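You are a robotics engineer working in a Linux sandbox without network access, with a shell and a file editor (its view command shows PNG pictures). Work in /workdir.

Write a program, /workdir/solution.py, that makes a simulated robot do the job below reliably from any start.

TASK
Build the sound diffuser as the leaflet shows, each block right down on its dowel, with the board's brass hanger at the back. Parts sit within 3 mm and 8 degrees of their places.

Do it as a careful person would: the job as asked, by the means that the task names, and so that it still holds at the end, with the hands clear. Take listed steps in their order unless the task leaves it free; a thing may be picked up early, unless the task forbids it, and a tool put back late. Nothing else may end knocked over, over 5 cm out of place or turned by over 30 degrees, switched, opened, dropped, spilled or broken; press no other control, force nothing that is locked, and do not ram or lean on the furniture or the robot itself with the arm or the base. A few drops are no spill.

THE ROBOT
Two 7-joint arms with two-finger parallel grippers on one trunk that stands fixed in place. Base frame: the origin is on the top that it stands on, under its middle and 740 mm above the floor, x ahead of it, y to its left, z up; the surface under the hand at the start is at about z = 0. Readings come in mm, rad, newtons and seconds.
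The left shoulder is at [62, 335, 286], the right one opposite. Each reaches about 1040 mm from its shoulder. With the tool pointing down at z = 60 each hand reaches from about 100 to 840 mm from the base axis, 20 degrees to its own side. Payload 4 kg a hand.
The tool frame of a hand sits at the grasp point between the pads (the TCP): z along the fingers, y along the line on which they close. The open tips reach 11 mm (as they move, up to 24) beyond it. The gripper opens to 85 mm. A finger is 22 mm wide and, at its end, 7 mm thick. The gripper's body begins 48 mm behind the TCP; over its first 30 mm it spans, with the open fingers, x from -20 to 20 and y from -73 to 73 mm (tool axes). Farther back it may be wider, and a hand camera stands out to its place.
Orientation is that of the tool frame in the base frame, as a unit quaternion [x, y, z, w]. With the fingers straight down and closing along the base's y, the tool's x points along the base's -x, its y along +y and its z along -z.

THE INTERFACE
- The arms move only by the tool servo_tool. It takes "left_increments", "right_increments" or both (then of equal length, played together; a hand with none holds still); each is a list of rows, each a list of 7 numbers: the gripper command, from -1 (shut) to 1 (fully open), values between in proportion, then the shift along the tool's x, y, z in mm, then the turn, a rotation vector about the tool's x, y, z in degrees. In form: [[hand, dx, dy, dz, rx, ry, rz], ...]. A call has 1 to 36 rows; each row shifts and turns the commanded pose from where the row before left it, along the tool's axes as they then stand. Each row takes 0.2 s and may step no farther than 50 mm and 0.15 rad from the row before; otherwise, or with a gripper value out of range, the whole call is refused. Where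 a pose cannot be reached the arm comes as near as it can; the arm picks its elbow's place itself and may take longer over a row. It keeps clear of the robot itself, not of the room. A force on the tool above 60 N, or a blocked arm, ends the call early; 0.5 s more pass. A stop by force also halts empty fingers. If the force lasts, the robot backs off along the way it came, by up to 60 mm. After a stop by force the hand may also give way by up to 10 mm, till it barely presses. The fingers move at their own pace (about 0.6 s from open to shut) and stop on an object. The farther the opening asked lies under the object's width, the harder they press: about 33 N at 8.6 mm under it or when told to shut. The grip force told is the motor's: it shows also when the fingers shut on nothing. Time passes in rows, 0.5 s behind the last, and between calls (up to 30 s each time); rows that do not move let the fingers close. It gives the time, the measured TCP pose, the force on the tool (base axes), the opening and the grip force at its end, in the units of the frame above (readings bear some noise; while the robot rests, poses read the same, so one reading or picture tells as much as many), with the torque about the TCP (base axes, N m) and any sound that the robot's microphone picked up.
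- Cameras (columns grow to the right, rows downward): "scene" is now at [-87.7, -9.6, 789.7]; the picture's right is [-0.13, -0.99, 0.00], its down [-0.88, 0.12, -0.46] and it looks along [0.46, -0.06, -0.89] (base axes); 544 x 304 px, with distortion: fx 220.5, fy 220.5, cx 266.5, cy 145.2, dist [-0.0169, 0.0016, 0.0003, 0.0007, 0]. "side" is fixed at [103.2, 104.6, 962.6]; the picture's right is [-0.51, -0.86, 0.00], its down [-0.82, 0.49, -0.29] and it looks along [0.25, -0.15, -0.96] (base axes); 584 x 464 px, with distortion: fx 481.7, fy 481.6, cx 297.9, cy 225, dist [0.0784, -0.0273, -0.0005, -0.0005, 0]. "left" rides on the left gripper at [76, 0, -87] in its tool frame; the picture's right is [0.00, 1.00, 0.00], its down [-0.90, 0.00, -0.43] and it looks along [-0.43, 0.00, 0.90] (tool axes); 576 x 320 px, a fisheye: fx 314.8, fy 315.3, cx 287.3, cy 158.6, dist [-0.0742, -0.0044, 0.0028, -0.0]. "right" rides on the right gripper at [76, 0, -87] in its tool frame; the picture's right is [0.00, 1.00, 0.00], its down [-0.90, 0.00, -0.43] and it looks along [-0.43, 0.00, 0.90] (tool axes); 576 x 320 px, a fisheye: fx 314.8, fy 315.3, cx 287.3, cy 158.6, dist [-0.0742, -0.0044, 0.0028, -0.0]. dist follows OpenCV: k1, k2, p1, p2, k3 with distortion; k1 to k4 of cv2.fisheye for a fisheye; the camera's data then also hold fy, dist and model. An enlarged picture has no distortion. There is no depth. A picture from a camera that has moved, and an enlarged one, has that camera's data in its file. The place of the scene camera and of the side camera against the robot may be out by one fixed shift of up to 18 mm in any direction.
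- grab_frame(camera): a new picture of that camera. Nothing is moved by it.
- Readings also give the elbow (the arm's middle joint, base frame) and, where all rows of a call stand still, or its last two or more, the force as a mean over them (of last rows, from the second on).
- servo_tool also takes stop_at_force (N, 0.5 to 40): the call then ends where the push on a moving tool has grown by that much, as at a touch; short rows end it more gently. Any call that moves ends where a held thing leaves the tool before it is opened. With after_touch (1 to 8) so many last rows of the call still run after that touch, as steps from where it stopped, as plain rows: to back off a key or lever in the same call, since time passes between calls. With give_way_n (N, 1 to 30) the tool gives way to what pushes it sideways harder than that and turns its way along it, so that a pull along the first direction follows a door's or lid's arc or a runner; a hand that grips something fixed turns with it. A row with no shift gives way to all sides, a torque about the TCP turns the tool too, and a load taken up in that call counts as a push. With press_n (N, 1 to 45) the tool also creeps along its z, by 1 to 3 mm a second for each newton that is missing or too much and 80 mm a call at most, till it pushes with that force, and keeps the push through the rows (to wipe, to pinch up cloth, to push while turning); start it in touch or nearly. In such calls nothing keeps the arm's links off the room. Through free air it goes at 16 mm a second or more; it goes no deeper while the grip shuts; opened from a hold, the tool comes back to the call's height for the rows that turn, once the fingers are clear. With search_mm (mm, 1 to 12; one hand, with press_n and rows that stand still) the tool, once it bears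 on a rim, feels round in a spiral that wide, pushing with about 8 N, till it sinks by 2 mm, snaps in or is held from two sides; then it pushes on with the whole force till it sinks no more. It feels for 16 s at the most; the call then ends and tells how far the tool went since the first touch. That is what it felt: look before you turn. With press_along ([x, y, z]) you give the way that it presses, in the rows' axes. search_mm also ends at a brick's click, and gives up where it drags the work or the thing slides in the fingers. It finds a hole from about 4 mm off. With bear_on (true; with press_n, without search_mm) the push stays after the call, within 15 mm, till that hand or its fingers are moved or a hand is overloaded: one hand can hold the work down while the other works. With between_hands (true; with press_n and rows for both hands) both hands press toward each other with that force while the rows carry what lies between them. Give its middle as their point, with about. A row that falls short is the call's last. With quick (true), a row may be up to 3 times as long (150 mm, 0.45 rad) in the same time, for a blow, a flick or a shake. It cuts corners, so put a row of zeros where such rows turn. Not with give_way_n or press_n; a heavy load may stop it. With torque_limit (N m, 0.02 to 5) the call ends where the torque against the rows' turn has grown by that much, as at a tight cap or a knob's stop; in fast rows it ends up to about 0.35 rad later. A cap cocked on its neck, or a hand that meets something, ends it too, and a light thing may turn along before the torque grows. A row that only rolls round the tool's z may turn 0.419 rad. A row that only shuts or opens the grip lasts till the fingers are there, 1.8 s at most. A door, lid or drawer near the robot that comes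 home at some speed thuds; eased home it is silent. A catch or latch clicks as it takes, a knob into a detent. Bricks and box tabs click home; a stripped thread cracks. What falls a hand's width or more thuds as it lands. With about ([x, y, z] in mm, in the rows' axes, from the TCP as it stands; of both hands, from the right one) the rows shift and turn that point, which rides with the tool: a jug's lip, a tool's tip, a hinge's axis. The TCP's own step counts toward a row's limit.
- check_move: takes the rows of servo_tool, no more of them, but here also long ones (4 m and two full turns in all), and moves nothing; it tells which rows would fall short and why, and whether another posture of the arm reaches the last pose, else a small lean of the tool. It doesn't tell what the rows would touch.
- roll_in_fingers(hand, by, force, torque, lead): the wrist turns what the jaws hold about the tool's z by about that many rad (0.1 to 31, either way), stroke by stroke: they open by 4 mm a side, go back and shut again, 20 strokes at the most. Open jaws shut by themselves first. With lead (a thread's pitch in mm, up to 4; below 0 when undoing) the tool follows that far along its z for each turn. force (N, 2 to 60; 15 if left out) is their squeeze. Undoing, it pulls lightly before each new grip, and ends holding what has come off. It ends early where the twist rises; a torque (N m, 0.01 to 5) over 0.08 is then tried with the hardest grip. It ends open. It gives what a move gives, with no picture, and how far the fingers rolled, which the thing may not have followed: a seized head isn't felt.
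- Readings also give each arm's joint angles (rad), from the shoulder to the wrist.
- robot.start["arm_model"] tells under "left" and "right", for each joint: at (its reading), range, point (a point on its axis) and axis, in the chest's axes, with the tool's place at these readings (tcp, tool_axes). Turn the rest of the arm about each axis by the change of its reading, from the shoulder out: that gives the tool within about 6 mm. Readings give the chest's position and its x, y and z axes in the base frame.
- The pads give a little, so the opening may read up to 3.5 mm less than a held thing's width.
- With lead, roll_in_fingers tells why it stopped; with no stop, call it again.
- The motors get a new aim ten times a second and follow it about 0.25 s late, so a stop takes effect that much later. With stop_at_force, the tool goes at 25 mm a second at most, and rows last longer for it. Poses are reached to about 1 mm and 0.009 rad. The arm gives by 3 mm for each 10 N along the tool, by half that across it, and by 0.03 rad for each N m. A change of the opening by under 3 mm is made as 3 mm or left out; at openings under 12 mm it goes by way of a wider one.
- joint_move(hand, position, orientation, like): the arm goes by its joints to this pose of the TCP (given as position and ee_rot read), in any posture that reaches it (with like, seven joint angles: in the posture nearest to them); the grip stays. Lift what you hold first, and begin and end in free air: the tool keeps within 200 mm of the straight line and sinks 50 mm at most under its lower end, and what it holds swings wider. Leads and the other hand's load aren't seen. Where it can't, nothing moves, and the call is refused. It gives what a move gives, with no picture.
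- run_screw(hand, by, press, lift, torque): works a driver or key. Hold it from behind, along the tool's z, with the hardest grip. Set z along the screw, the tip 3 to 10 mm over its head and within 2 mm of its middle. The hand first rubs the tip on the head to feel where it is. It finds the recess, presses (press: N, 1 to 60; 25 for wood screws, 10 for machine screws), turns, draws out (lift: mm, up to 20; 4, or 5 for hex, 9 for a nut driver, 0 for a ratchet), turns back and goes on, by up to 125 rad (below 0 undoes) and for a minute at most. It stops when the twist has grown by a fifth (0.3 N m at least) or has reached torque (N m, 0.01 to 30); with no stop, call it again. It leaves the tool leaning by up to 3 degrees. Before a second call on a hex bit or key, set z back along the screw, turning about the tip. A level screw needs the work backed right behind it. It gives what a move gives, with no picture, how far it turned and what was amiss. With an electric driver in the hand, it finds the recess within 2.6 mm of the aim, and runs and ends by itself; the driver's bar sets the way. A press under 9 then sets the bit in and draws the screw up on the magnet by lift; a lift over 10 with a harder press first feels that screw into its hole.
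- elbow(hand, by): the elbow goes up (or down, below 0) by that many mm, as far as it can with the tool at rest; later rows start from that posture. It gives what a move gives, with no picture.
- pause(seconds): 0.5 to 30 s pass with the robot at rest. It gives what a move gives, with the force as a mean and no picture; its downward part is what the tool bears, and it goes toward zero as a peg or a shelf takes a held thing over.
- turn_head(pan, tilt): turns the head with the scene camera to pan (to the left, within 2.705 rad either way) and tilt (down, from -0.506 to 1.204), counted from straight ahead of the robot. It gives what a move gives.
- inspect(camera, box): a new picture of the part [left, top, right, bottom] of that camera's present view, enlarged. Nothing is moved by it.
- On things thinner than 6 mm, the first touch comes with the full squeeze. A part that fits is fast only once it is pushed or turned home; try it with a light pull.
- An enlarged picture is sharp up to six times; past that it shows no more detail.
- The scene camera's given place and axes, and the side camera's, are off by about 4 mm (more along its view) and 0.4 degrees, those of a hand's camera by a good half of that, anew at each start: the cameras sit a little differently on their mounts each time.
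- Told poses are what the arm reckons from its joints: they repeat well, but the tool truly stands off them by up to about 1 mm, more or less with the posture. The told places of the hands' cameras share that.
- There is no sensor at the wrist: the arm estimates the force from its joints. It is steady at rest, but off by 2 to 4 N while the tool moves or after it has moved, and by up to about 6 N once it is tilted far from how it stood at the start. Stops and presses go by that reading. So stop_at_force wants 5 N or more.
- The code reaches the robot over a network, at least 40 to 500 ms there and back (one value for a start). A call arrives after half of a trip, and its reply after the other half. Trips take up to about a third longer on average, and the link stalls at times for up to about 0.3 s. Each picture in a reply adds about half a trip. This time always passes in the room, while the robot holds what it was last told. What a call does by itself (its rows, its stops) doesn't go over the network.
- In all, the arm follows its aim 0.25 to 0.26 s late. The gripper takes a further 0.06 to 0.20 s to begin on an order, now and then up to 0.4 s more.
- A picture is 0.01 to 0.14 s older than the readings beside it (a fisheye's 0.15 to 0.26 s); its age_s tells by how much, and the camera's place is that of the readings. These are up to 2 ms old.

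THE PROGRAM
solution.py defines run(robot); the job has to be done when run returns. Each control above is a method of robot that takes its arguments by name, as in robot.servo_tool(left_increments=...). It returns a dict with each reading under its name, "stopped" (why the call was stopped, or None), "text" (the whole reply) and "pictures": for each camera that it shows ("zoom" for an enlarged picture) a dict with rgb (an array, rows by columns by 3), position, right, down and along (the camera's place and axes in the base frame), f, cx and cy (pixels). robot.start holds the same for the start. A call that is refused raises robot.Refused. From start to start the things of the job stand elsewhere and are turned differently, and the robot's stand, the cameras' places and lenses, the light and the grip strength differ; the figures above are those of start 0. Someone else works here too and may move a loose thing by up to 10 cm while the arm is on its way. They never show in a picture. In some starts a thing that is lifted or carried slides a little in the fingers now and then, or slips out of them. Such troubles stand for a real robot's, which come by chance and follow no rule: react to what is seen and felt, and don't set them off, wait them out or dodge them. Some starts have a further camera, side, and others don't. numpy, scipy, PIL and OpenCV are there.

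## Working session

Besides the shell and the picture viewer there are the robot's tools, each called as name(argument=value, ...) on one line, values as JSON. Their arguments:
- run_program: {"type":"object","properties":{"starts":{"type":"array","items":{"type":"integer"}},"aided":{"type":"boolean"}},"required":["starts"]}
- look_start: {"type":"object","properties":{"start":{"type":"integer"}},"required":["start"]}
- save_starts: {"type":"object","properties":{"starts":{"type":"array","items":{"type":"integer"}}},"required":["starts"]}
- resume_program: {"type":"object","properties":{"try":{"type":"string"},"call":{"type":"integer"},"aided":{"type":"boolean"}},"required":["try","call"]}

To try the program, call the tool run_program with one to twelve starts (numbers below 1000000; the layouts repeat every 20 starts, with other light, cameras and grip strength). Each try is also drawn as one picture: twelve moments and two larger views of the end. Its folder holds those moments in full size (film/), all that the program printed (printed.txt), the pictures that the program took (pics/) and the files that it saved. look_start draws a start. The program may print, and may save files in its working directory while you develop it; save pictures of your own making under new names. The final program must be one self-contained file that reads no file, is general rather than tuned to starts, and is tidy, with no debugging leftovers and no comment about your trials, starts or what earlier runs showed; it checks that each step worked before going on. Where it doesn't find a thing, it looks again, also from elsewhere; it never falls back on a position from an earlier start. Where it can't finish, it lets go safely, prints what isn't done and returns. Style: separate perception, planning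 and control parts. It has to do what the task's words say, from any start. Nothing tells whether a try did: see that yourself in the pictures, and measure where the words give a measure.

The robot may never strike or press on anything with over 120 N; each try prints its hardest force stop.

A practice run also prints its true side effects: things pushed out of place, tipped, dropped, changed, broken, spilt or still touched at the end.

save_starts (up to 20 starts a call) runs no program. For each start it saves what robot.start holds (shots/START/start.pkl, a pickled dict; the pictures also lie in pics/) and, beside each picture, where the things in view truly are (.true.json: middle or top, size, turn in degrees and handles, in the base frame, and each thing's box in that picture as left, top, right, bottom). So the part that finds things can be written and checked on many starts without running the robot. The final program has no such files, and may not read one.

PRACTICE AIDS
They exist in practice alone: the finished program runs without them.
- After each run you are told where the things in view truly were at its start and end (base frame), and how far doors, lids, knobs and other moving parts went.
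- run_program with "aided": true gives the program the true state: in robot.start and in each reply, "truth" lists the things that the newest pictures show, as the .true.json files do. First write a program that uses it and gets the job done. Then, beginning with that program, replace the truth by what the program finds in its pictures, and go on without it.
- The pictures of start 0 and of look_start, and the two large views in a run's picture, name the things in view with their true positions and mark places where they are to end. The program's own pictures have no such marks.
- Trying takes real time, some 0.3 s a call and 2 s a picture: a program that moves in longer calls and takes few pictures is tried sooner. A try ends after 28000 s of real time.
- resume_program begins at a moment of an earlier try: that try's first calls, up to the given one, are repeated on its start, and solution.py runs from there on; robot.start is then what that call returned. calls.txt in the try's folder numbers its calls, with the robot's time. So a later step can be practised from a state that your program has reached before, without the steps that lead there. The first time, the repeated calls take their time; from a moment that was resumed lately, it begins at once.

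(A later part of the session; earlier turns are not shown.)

View /workdir/v/a.png

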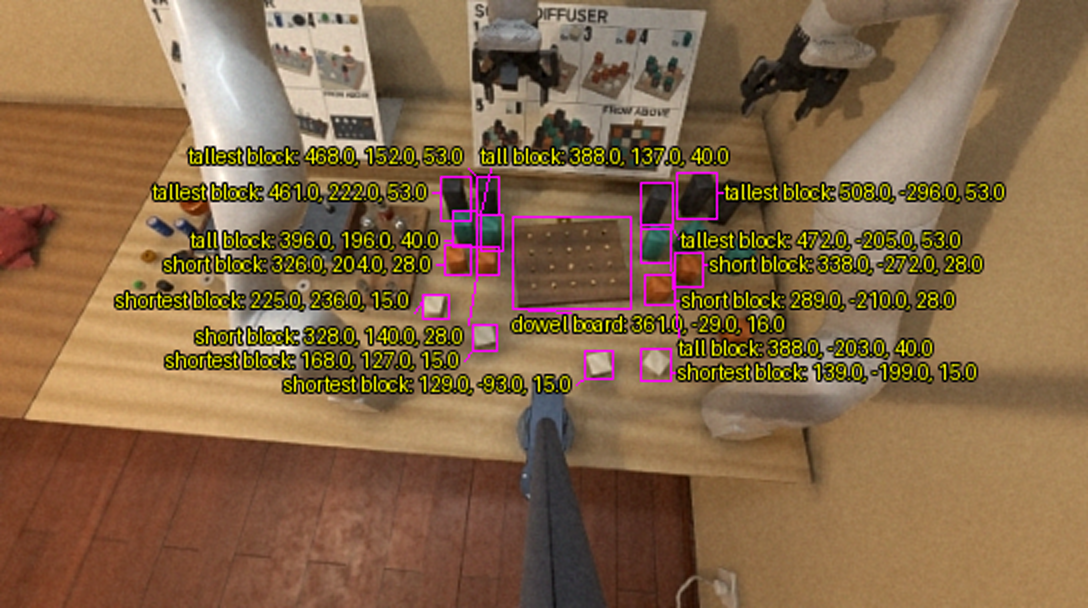

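```bash
cd /workdir && ls && wc -l src/* && cat build.sh && cat src/a_geometry.py
```

```text
an.py
build.sh
collect0.py
collect1.py
crop.py
data.py
dev.py
drop.py
heap.out
heaps.pkl
kin.py
layouts.pkl
lib0.py
mock.py
mont.py
phys.py
pics
runs
rv.py
seg.py
short.py
shots
sol.py
solution.py
src
start0
states.pkl
t1.py
t2.py
t3.py
t_blk.py
t_cal.py
t_cm.py
t_col.py
t_drop.py
t_elbow.py
t_hand.py
t_heap.py
t_held.py
t_hole.py
t_lda.py
t_leaf.py
t_per.py
t_plan.py
t_ref.py
t_top.py
tr.py
v
viz.py
   291 src/a_geometry.py
   797 src/b_perception.py
   551 src/c_planning.py
   136 src/d_control.py
   439 src/e_job.py
  2214 total
#!/bin/bash
cd /workdir; cat src/[a-e]_*.py > sol.py
if [ "$1" = dev ]; then cat sol.py dev.py $2 > solution.py; elif [ "$1" = final ]; then cp sol.py solution.py; fi
"""Builds the sound diffuser that the leaflet shows.

The file has five parts: geometry, perception, planning, control and the job itself.
Lengths are in mm and angles in rad, in the robot's base frame unless a name says otherwise.
A pose is a 4 x 4 matrix.
"""
import copy
import functools
import itertools
from collections import Counter
from dataclasses import dataclass, replace

import cv2
import numpy as np
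from scipy import ndimage
from scipy.optimize import least_squares, linear_sum_assignment
from scipy.spatial.distance import cdist
from scipy.spatial.transform import Rotation

# ======================================================================================
# Geometry
# ======================================================================================

KINDS = ("cream", "orange", "teal", "black")            # in the order of the leaflet's steps
HEIGHT = dict(zip(KINDS, (30.0, 55.0, 80.0, 105.0)))
WIDTH = 38.0

# The board's frame lies on the table under its middle, with x toward the hanger.
BOARD_SIZE = np.array([190.0, 230.0, 18.0])
BOARD_TOP = BOARD_SIZE[2]
DOWEL_TOP = 31.0
DOWEL_RADIUS = 4.0
DOWEL_PITCH = 40.0
HANGER_X = 107.5
ROWS, COLUMNS = 4, 5
CELLS = [(row, column) for row in range(ROWS) for column in range(COLUMNS)]

CAMERA_PLACE = np.array([76.0, 0.0, -87.0])     # of a hand's camera, in the tool's frame
CAMERA_SLANT = 0.445                            # of its line of sight from the tool's z

QUARTER = np.pi / 2
OTHER = {"left": "right", "right": "left"}


def wrap(angle, period=2 * np.pi):
    return (angle + period / 2) % period - period / 2


def unit(v):
    return v / np.maximum(np.linalg.norm(v, axis=-1, keepdims=True), 1e-9)


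def shift(x=0.0, y=0.0, z=0.0):
    pose = np.eye(4)
    pose[:3, 3] = x, y, z
    return pose


def turn(axis, angle):
    i, j = {"x": (1, 2), "y": (2, 0), "z": (0, 1)}[axis]
    pose = np.eye(4)
    pose[i, i] = pose[j, j] = np.cos(angle)
    pose[j, i] = np.sin(angle)
    pose[i, j] = -pose[j, i]
    return pose


def make_pose(position, rotation):
    pose = shift(*position)
    pose[:3, :3] = rotation
    return pose


def planar(x, y, yaw, z=0.0):
    return shift(x, y, z) @ turn("z", yaw)


def nudges(steps):
    """Poses from rows of (shift, rotation vector)."""
    steps = np.atleast_2d(steps)
    poses = np.tile(np.eye(4), (len(steps), 1, 1))
    poses[:, :3, 3] = steps[:, :3]
    poses[:, :3, :3] = Rotation.from_rotvec(steps[:, 3:]).as_matrix()
    return poses


def inverse(pose):
    return make_pose(-pose[:3, :3].T @ pose[:3, 3], pose[:3, :3].T)


def apply(pose, points):
    return np.asarray(points, float) @ pose[:3, :3].T + pose[:3, 3]


def yaw_of(pose):
    return np.arctan2(pose[1, 0], pose[0, 0])


def gap(a, b):
    """Distance and angle between two poses."""
    cosine = (np.trace(a[:3, :3].T @ b[:3, :3]) - 1) / 2
    return np.linalg.norm(a[:3, 3] - b[:3, 3]), np.arccos(np.clip(cosine, -1, 1))


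def is_near(a, b, distance, angle):
    return bool(np.all(np.array(gap(a, b)) <= (distance, angle)))


def raised(pose, by):
    return shift(z=by) @ pose


def at_height(pose, z):
    return raised(pose, z - pose[2, 3])


def above(pose, lowest):
    return at_height(pose, max(pose[2, 3], lowest))


def tool_down(x, y, z, heading):
    """The tool pointing down, with its camera standing out toward `heading`."""
    return planar(x, y, heading, z) @ turn("x", np.pi)


def cell_xy(cell):
    """A dowel's place on the board; row 0 is at the hanger, column 0 on the leaflet's left."""
    return DOWEL_PITCH * (np.array([ROWS - 1, COLUMNS - 1]) / 2 - cell)


QUARTER_TURNS = [turn("z", k * QUARTER) for k in range(4)]
END_OVER_END = turn("x", np.pi)
CORNER_SIGNS = np.array(list(itertools.product((-1.0, 1.0), repeat=3)))


@dataclass(eq=False)
class Box:
    pose: np.ndarray
    half: np.ndarray

    @staticmethod
    def between(low, high):
        low, high = np.array(low, float), np.array(high, float)
        return Box(shift(*(low + high) / 2), np.abs(high - low) / 2)

    @staticmethod
    def along(start, end, half_x, half_y):
        """A bar from start to end, with its own x as near to the frame's x as it can be."""
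        start, end = np.array(start, float), np.array(end, float)
        z = unit(end - start)
        y = unit(np.cross(z, [1.0, 1e-6, 0.0]))
        return Box(make_pose((start + end) / 2, np.c_[np.cross(y, z), y, z]),
                   np.array([half_x, half_y, np.linalg.norm(end - start) / 2]))

    def moved(self, pose):
        return Box(pose @ self.pose, self.half)

    def corners(self):
        return apply(self.pose, CORNER_SIGNS * self.half)

    def distance(self, points):
        """Signed distance of points from the surface."""
        beyond = np.abs((points - self.pose[:3, 3]) @ self.pose[:3, :3]) - self.half
        return np.linalg.norm(np.maximum(beyond, 0), axis=-1) + np.minimum(beyond.max(axis=-1), 0)

    def surface(self, spacing):
        axes = [np.linspace(-h, h, int(np.ceil(2 * h / spacing)) + 1) for h in self.half]
        grid = np.stack(np.meshgrid(*axes), axis=-1).reshape(-1, 3)
        return apply(self.pose, grid[(np.abs(grid) > self.half - 1e-6).any(axis=1)])


@dataclass(eq=False)
class Block:
    """A block's frame is at its middle, with z along it and away from the hole."""
    kind: str
    pose: np.ndarray
    match: float = 0.0          # how well it fitted the picture that placed it
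    grain: float = np.inf       # mm per pixel in that picture
    sure: bool = True           # False while it is only presumed to stand upright
    cell: tuple = None          # where it is seated, if it is

    @property
    def box(self):
        return Box(self.pose, np.array([WIDTH, WIDTH, HEIGHT[self.kind]]) / 2)

    @property
    def xy(self):
        return self.pose[:2, 3]

    @property
    def top(self):
        return self.pose[2, 3] + np.abs(self.pose[2, :3]) @ self.box.half

    @property
    def flat(self):
        """Whether it rests on the table with a whole face."""
        return np.sort(self.box.corners()[:, 2])[3] < 4

    @property
    def standing(self):
        """Whether it stands on the table with the hole down."""
        return self.pose[2, 2] > 0.99 and self.flat


def seat(cell, kind):
    """Where a block belongs, in the board's frame."""
    return shift(*cell_xy(cell), BOARD_TOP + HEIGHT[kind] / 2)


def board_box(pose, top=BOARD_TOP):
    return Box(pose @ shift(z=top / 2), np.r_[BOARD_SIZE[:2], top] / 2)


def fingertip(opening):
    """How far the tips reach beyond the TCP."""
    return np.interp(opening, [0, 38, 48, 60, 85], [23.9, 22.6, 21.2, 18.8, 10.8])


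def hand_boxes(opening):
    """The gripper with its fittings, in the tool's frame."""
    tip, y = fingertip(opening), opening / 2
    boxes = [Box.between([-20, -27, -105], [20, 27, -49]),
             Box.between([64, -14, -118], [101, 14, -88]),
             Box.between([-55, -19, -122], [-30, 19, -85]),
             Box.between([25, -48, -172], [76, 48, -138])]
    for s in (1, -1):
        boxes += [Box.between([-11, s * y, tip - 38], [11, s * (y + 7.5), tip]),
                  Box.between([-8, s * (y + 7), tip - 38], [8, s * (y + 14), tip - 6]),
                  Box.between([-14, s * (y + 1), tip - 56], [14, s * (y + 17), tip - 37]),
                  Box.between([-13, s * (y + 15), tip - 58], [13, s * (y + 33), tip - 43]),
                  Box.along([0, s * (y + 26), tip - 50], [0, s * 63, -84], 14, 8),
                  Box.along([0, s * (y + 8), tip - 45], [0, s * 13, -80], 19, 6)]
    return boxes


class Kinematics:
    """An arm as a chain of turns about z and y, taken from the robot's own arm model."""

    AXES = "zyzyzyz"

    def __init__(self, model, chest):
        chain, points, axes = shift(*chest), [], []
        for point, axis, reading in zip(model["point"], model["axis"], model["at"]):
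            points.append(apply(chain, point))
            axes.append(chain[:3, :3] @ axis)
            undo = nudges(np.r_[0, 0, 0, -reading * unit(np.array(axis))])[0]
            chain = chain @ shift(*point) @ undo @ inverse(shift(*point))
        self.signs = np.array([np.sign(a["xyz".index(n)]) for a, n in zip(axes, self.AXES)])
        self.limits = np.array(model["range"])
        self.shoulder = np.r_[points[0][:2], points[1][2]]
        self.upper = points[3][2] - points[1][2]
        self.fore = points[5][2] - points[3][2]
        self.hand = apply(chain, model["tcp"])[2] - points[5][2]

    def forward(self, joints):
        """The elbow, the wrist and the tool's pose."""
        t = [turn(axis, angle) for axis, angle in zip(self.AXES, joints * self.signs)]
        elbow = shift(*self.shoulder) @ t[0] @ t[1] @ t[2] @ shift(z=self.upper)
        wrist = elbow @ t[3] @ t[4] @ shift(z=self.fore)
        tool = wrist @ t[5] @ t[6] @ shift(z=self.hand) @ turn("z", np.pi)
        return elbow[:3, 3], wrist[:3, 3], tool

    def posture(self, tool, margin=0.04):
        """Joint angles with the elbow straight up, or None where the pose is out of reach."""
        wrist = tool[:3, 3] - self.hand * tool[:3, 2] - self.shoulder
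        cosine = (wrist @ wrist - self.upper ** 2 - self.fore ** 2) / (2 * self.upper * self.fore)
        if not -1 < cosine < 0.94:
            return None
        bend = np.arccos(cosine)
        azimuth = np.arctan2(wrist[1], wrist[0])
        lean = (np.arctan2(np.hypot(*wrist[:2]), wrist[2])
                - np.arctan2(self.fore * np.sin(bend), self.upper + self.fore * cosine))
        rest = (turn("z", azimuth) @ turn("y", lean + bend)).T @ tool @ turn("z", np.pi)
        flip = 1.0 if rest[0, 2] >= 0 else -1.0
        joints = self.signs * [azimuth, lean, 0.0, bend,
                               np.arctan2(flip * rest[1, 2], flip * rest[0, 2]),
                               flip * np.arccos(np.clip(rest[2, 2], -1, 1)),
                               np.arctan2(flip * rest[2, 1], -flip * rest[2, 0])]
        inside = (joints > self.limits[:, 0] + margin) & (joints < self.limits[:, 1] - margin)
        return joints if inside.all() else None

    def links(self, joints):
        """The arm without its fingers, as (start, end, radius)."""
        elbow, wrist, tool = self.forward(joints)
        flange = apply(tool, [0, 0, -185])
        return [(self.shoulder * [1, 1, 0], self.shoulder - [0, 0, 70], 50.0),
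                (self.shoulder - [0, 0, 20], self.shoulder + [0, 0, 10], 68.0),
                (self.shoulder, elbow, 56.0), (elbow, wrist, 50.0), (wrist, flange, 44.0),
                (flange, apply(tool, [0, 0, -125]), 39.0)]
```

```bash
cd /workdir && cat src/e_job.py
```

```text
# ======================================================================================
# The job
# ======================================================================================

MOST_STEPS = 90
MOST_SETBACKS = 9           # without another block being seated
HOME_WITHIN = 1.5           # a block this near to the board's face is right down
IN_THE_MOUTH = DOWEL_TOP - BOARD_TOP - 0.8      # below this height the dowel has entered the hole


class Mover:
    """Takes the arms through free air, one at a time."""

    def __init__(self, arms, reach):
        self.arms, self.reach = arms, reach

    def go(self, side, pose):
        self.park(OTHER[side])
        self._travel(self.arms[side], pose)

    def park(self, *sides):
        for side in sides or self.arms:
            arm = self.arms[side]
            pose = self.reach.parking(side, self.reach.roll(side, arm.pose))
            if not arm.parked or gap(arm.pose, pose)[0] > 15:
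                self._travel(arm, pose)
                arm.parked = True

    def _travel(self, arm, pose):
        stations = self.reach.route(arm.side, pose)
        if stations is None:
            raise Setback(f"the {arm.side} arm has no free way")
        arm.parked = False
        for station in stations:
            arm.swing(station)

    def withdraw(self, arm):
        if gap(self.reach.aloft(arm.pose, arm.load), arm.pose)[0] > 3:
            clear = backed_off(arm.pose)
            arm.slide(clear, self.reach.aloft(clear, arm.load))


class Surveyor:
    """Takes the cameras to where they are needed and keeps the site up to date."""

    def __init__(self, body, site, reach, mover):
        self.body, self.site, self.reach, self.mover = body, site, reach, mover
        self.surveyed = False

    def survey(self):
        self.mover.park()
        self.body.face_table()
        self.body.calibration = Calibration()
        votes = self.find_bare_board() + self.calibrate_hand("right")
        self.look_over_table()
        self.read_leaflet()
        self.look_over_table()
        votes += self.calibrate_hand("left")
        if abs(votes) < 0.5:
            raise Setback("the board's hanger was not found")
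        if votes < 0:
            self.site.board = self.site.board @ turn("z", np.pi)
        self.surveyed = True
        self.search_table()

    def look_from(self, side, pose):
        self.mover.go(side, pose)
        self.body.arms[side].open(85)
        return self.body.look(side)

    def find_bare_board(self):
        """Finds the board from the head; gives a vote for the hanger's end."""
        for y in (-150, 150, -400):
            view = self.body.look_from_head([[120, y + 350, 0], [120, y - 350, 0], [560, y, 0]])
            rough, match = locate_board(view, {}, [], LEVEL)
            if match > 0.65:
                view = self.body.look_from_head(Box(rough, np.array([150, 150, 0])).corners())
                rough, match = locate_board(view, {}, [], LEVEL)
            if match > 0.65:
                self.site.board = self.body.calibration.add(view, rough)
                return hanger_vote(view, self.site.board)
        raise Setback("the board was not found")

    def calibrate_hand(self, side):
        """Shows the bare board to a hand's camera from three sides; gives votes for the hanger's end."""
        site, votes = self.site, []
        sense = np.copysign(1, self.reach.roll(side, self.body.arms[side].pose))
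        for roll, z in ((2.0, 200), (0.5, 150), (-1.0, 170)):
            pose = self.reach.viewpoint(side, site.board[:2, 3], z, sense * roll)
            if pose is None:
                continue
            view = self.look_from(side, pose)
            rough, match = fit_board(view, site.board, {}, [], LEVEL) if votes else (None, 0.0)
            if match < 0.7:
                rough, match = locate_board(view, {}, [], LEVEL)
            if abs(wrap(yaw_of(rough) - yaw_of(site.board))) > QUARTER:
                rough = rough @ turn("z", np.pi)
            if match > 0.65:
                site.board = self.body.calibration.add(view, rough)
                votes.append(hanger_vote(view, site.board))
        return sum(votes)

    def read_leaflet(self):
        self.mover.park()
        for aside, half_width in ((0, 240), (-100, 170), (100, 170), (-300, 240), (300, 240)):
            y = self.site.board[1, 3] + aside
            plan = read_plan(self.body.look_from_head(
                [[520, y + half_width, 40], [520, y - half_width, 40], [690, y, 330]]))
            if plan:
                self.site.plan = plan
                return
        raise Setback("the leaflet could not be read")

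    def look_over_table(self):
        """Looks for the blocks and the table's end from the head, with both arms parked."""
        site = self.site
        self.mover.park()
        y = site.board[1, 3]
        for left, right in ((y + 30, y - 490), (y + 400, y - 120)):
            view = self.body.look_from_head([[60, left, 0], [60, right, 0], [540, y, 110]])
            if site.wall is None:
                site.wall = find_table_end(view, min(y - 250, site.low[1]))
            site.take_in(view)

    def look_again(self):
        """Finds everything anew after something unforeseen."""
        site = self.site
        self.mover.park()
        view = self.body.look_from_head(Box(site.board, np.array([220, 240, 0])).corners())
        if not site.refit_board(view):
            site.doubts.append(site.board[:2, 3])
        elif not site.seated and hanger_vote(view, site.board) < -0.2:
            site.board = site.board @ turn("z", np.pi)
        site.unseen[:] = 1
        self.look_over_table()
        self.search_table()

    def search_table(self):
        """Looks closely at doubtful places, then at what is least well seen while blocks lack."""
        site, visited = self.site, []
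        for _ in range(12):
            places = site.doubts + [block.xy for block in site.loose if not block.sure]
            if places:
                self.examine(places[0])
                continue
            found = any(map(site.lacking, KINDS)) and self.reach.search_viewpoint(visited)
            if not found:
                return
            if site.tumbled:
                self.examine(visited[-1][:2])
            else:
                site.take_in(self.look_from(*found))

    def examine(self, xy):
        """Looks at a place from several sides."""
        site = self.site
        side, poses = self.reach.viewpoints_round(xy)
        views = [self.look_from(side, pose) for pose in poses]
        self.mover.park()
        views.append(self.body.look_from_head(Box(shift(*xy, 60), np.array([130, 170, 60])).corners()))
        if np.linalg.norm(xy - site.board[:2, 3]) < 120:
            site.refit_board(views[0])
        for block in site.scrutinise(views, xy):
            self.tell_ends(block, views)

    def tell_ends(self, block, views):
        """Turns a block's frame away from its hole, after a look at its ends if need be."""
        solids = self.site.solids(but=block) + self.site.dowels()
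        votes, viewpoints = ends_vote(views, block, solids), self.reach.viewpoints_of_ends(block)
        while abs(votes) < 0.7 and (viewpoint := next(viewpoints, None)):
            view = self.look_from(*viewpoint)
            fit, _ = Scrutiny(views + [view], block.kind, solids).fit(block.pose, ON_TABLE, 0.5)
            votes += 1.5 * ends_vote([view], fit, solids)
        if votes + 0.01 * block.pose[2, 2] < 0:
            block.pose = block.pose @ END_OVER_END


class Job:
    def __init__(self, robot):
        self.body = Body(robot)
        self.arms = self.body.arms
        self.site = Site()
        self.reach = Reach(self.site, self.arms)
        self.planner = Planner(self.site, self.reach)
        self.mover = Mover(self.arms, self.reach)
        self.surveyor = Surveyor(self.body, self.site, self.reach, self.mover)

    def run(self):
        setbacks, upset, most_seated = 0, False, 0
        for _ in range(MOST_STEPS):
            try:
                if upset:
                    self.free_hands()
                if not self.surveyor.surveyed:
                    self.surveyor.survey()
                elif upset:
                    self.surveyor.look_again()
                upset = False
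                if self.step():
                    return
                if len(self.site.seated) > most_seated:
                    setbacks, most_seated = 0, len(self.site.seated)
            except Setback as setback:
                setbacks, upset = setbacks + 1, True
                if setbacks > MOST_SETBACKS:
                    raise
                print(f"Looking again: {setback}.")
        raise Setback("it takes too many steps")

    def step(self):
        """Does the next thing that the leaflet asks for; tells whether the diffuser is finished."""
        site, planner = self.site, self.planner
        askew = 0 if site.seated else np.degrees(abs(yaw_of(site.board)))
        if askew > 12 or (askew > 5 and planner.can_slew_board(planner.board_place())):
            self.turn_board()
        elif site.next_kind():
            self.move_a_block()
        else:
            self.surveyor.examine(site.board[:2, 3])
            return site.next_kind() is None
        return False

    def turn_board(self):
        """Lifts the board by its two middle dowels and turns the hanger to the back."""
        site, goal = self.site, self.planner.board_place()
        way = self.planner.board_turn(goal)
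        if way is None:
            raise Setback("the board can't be turned")
        side, grasp, stations = way
        arm, planned = self.arms[side], site.board
        self.mover.go(side, self.reach.aloft(planned @ grasp))
        arm.open(BOARD_OPENING)
        if not site.refit_board(self.body.look(side)) or gap(site.board, planned)[0] > 5:
            raise Setback("the board is not where it was")
        self.grip(arm, site.board @ grasp, DOWEL_PITCH + 2 * DOWEL_RADIUS)
        tumbled, site.tumbled = site.tumbled, True
        arm.slide(stations[0] @ grasp, pace=10)
        for station in stations[1:]:
            if not is_near(arm.pose, station @ grasp, 4, 0.05):
                arm.swing(station @ grasp)
        arm.feel(raised(goal @ grasp, -3), force=TOUCH + 3)
        if arm.pose[2, 3] > BOARD_GRIP_Z + 11:
            raise Setback("the board did not come down on the table")
        arm.open(BOARD_OPENING)
        site.board, site.tumbled = goal, tumbled
        self.mover.withdraw(arm)
        view = self.body.look(side)
        if not site.refit_board(view) or hanger_vote(view, site.board) < -0.2:
            raise Setback("the board does not lie as it was put")

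    def move_a_block(self):
        transfer, kind = self.planner.next_transfer(), self.site.next_kind()
        if transfer is None:
            self.site.tumbled = True
            raise Setback(f"no {kind} block is in reach" if self.site.blocks(kind) else f"a {kind} block is missing")
        if not transfer.block.sure:
            self.surveyor.examine(transfer.block.xy)
            return
        arm = self.arms[transfer.side]
        self.planner.failed.append(transfer)
        self.pick(arm, transfer)
        if transfer.cell:
            self.insert(arm, transfer.cell, transfer.goal)
        else:
            self.set_down(arm, transfer.goal)
        self.planner.failed.pop()

    def grip(self, arm, tool, width):
        arm.feel(at_height(backed_off(tool), arm.pose[2, 3]), backed_off(tool), tool)
        if gap(arm.pose, tool)[0] > 3:
            raise Setback("the hand met something on its way down")
        opening = arm.opening
        arm.shut()
        if not arm.holds(width):
            arm.open(opening)
            raise Setback("the fingers did not close on the part")

    def pick(self, arm, transfer):
        block = transfer.block
        self.mover.go(arm.side, self.reach.aloft(raised(backed_off(block.pose @ transfer.grasp), 15)))
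        arm.open(transfer.opening)
        self.confirm(transfer, self.body.look(arm.side))
        block.sure = False
        self.grip(arm, block.pose @ transfer.grasp, WIDTH)
        self.site.note_taken(block)
        arm.load = Block(block.kind, inverse(transfer.grasp))
        arm.load.pose[[0, 2], 3] = (inverse(arm.pose) @ block.pose)[[0, 2], 3]
        arm.slide(raised(arm.pose, 8), self.reach.aloft(raised(arm.pose, 20), arm.load))
        self.check_load(arm)

    def confirm(self, transfer, view):
        """Measures the block once more from above, and sees that the hand still has room."""
        site, block = self.site, transfer.block
        planned = block.pose
        if block.cell:
            site.refit_board(view)
            block.pose = site.seated_block(block.cell).pose
            return
        there = site.refit(view, block, anew=True)
        block.sure = there or (there is None and block.grain < 1.5)
        site.take_in(view)
        hand = apply(block.pose @ transfer.grasp, hand_points(transfer.opening))
        if not block.sure or gap(block.pose, planned)[0] > 15 or nearest(hand, site.solids(but=block)) < 0.5:
            raise Setback("the blocks do not stand where they did")
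        if site.tumbled and ends_vote([view], block, site.solids(but=block)) < -0.7:
            block.pose = block.pose @ END_OVER_END
            raise Setback("a block has its hole at the other end")

    @staticmethod
    def check_load(arm):
        if not arm.holds(WIDTH):
            raise Setback("a block slipped out of the fingers")

    def sight_load(self, arm):
        """Measures how the block sits in the fingers; gives the picture."""
        self.check_load(arm)
        view = self.body.look(arm.side)
        held = held_pose(view, Block(arm.load.kind, arm.pose @ arm.load.pose), arm.pose)
        arm.load.pose = inverse(arm.pose) @ held.pose
        return view

    def line_up(self, arm, goal):
        """Brings the held block over its dowel; gives the tool's pose for the block right down."""
        site = self.site
        home = site.board @ goal @ inverse(arm.load.pose)
        for look in range(3):
            if not is_near(arm.pose, at_height(home, arm.pose[2, 3]), 12, 0.15):
                self.mover.go(arm.side, self.reach.aloft(home, arm.load))
            elif look:
                break
            view = self.sight_load(arm)
            if not site.refit_board(view, [arm.load.box.moved(arm.pose)]):
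                raise Setback("the board is not where it was")
            home = site.board @ goal @ inverse(arm.load.pose)
        return home

    def insert(self, arm, cell, goal):
        """Puts the held block on its dowel; where it catches, measures again and tries round about."""
        for radius, pecks in ((0.0, 0), (1.5, 4), (2.8, 6)):
            home = self.line_up(arm, goal)
            offsets = [shift(radius * np.cos(a), radius * np.sin(a))
                       for a in np.linspace(0, 2 * np.pi, pecks, endpoint=False) + np.pi / 4]
            if any(self.push_home(arm, offset @ home) for offset in [np.eye(4)] + offsets):
                self.release_in(arm, cell)
                return
            arm.slide(self.reach.aloft(arm.pose, arm.load))
        self.site.doubts.append(arm.pose[:2, 3])
        raise Setback("a block did not go down on its dowel")

    def push_home(self, arm, home):
        """Lowers the block till it bears; unless it is right down, lifts it off again by a little."""
        def proud():
            self.check_load(arm)
            return arm.pose[2, 3] - home[2, 3]

        arm.feel(at_height(home, arm.pose[2, 3]), raised(home, -3))
        if HOME_WITHIN < proud() < IN_THE_MOUTH:
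            arm.feel(raised(arm.pose, -proud() - 3), pace=2.0, force=2 * TOUCH)
        if proud() <= HOME_WITHIN:
            return True
        arm.slide(raised(arm.pose, 5))
        return False

    def release_in(self, arm, cell):
        """Lets go of a block on its dowel and sees that it stays there."""
        site = self.site
        arm.open(NARROW)
        arm.load = None
        site.note_seated(cell)
        arm.slide(raised(arm.pose, 8), self.reach.aloft(raised(arm.pose, 60)))
        view = self.body.look(arm.side)
        if not site.refit_board(view) or not site.check_seat([view], cell):
            site.note_fall(site.seated_block(cell).xy)
            raise Setback("a block does not seem to sit right")

    def set_down(self, arm, goal):
        self.mover.go(arm.side, self.reach.aloft(goal @ inverse(arm.load.pose), arm.load))
        self.sight_load(arm)
        tool = goal @ inverse(arm.load.pose)
        arm.feel(at_height(tool, arm.pose[2, 3]), raised(tool, -1.5))
        self.check_load(arm)
        if arm.pose[2, 3] > tool[2, 3] + 15:
            self.site.doubts.append(goal[:2, 3])
            raise Setback("a block met something on its way down")
        block = Block(arm.load.kind, goal, grain=1.0)
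        block.sure = block.standing
        self.site.loose.append(block)
        arm.open(NARROW)
        arm.load = None
        self.mover.withdraw(arm)

    def free_hands(self):
        """Sets down whatever is still held and takes the hands up out of the way."""
        for arm in self.arms.values():
            if arm.load and arm.holds(WIDTH):
                self.unload(arm)
            if arm.grip < -0.99 and arm.opening > 25:
                self.let_go(arm)
            if arm.load:
                arm.load = None
                self.site.note_fall(arm.pose[:2, 3])
            self.mover.withdraw(arm)

    def unload(self, arm):
        for goal in self.planner.unloading(arm):
            try:
                self.mover.withdraw(arm)
                self.set_down(arm, goal)
            except Setback as setback:
                print(f"The block could not be set down: {setback}.")
            if not arm.holds(WIDTH):
                return

    @staticmethod
    def let_go(arm):
        """Lowers what the fingers hold till it bears, and opens them."""
        arm.feel(at_height(arm.pose, fingertip(arm.opening) + 5), force=TOUCH + 3)
        arm.open(min(arm.opening + 10, 85))

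    def give_up(self, reason):
        try:
            self.free_hands()
            self.mover.park()
        except Setback as setback:
            print(f"The hands could not be taken clear: {setback}.")
        print(f"The diffuser is not finished: {reason}.")
        for kind in KINDS:
            for row, column in self.site.open_cells(kind):
                print(f"Not fitted: the {kind} block in row {row + 1} from the hanger, column {column + 1}.")


def run(robot):
    job = Job(robot)
    try:
        job.run()
    except Setback as reason:
        job.give_up(reason)
    else:
        print("The diffuser is built.")
```

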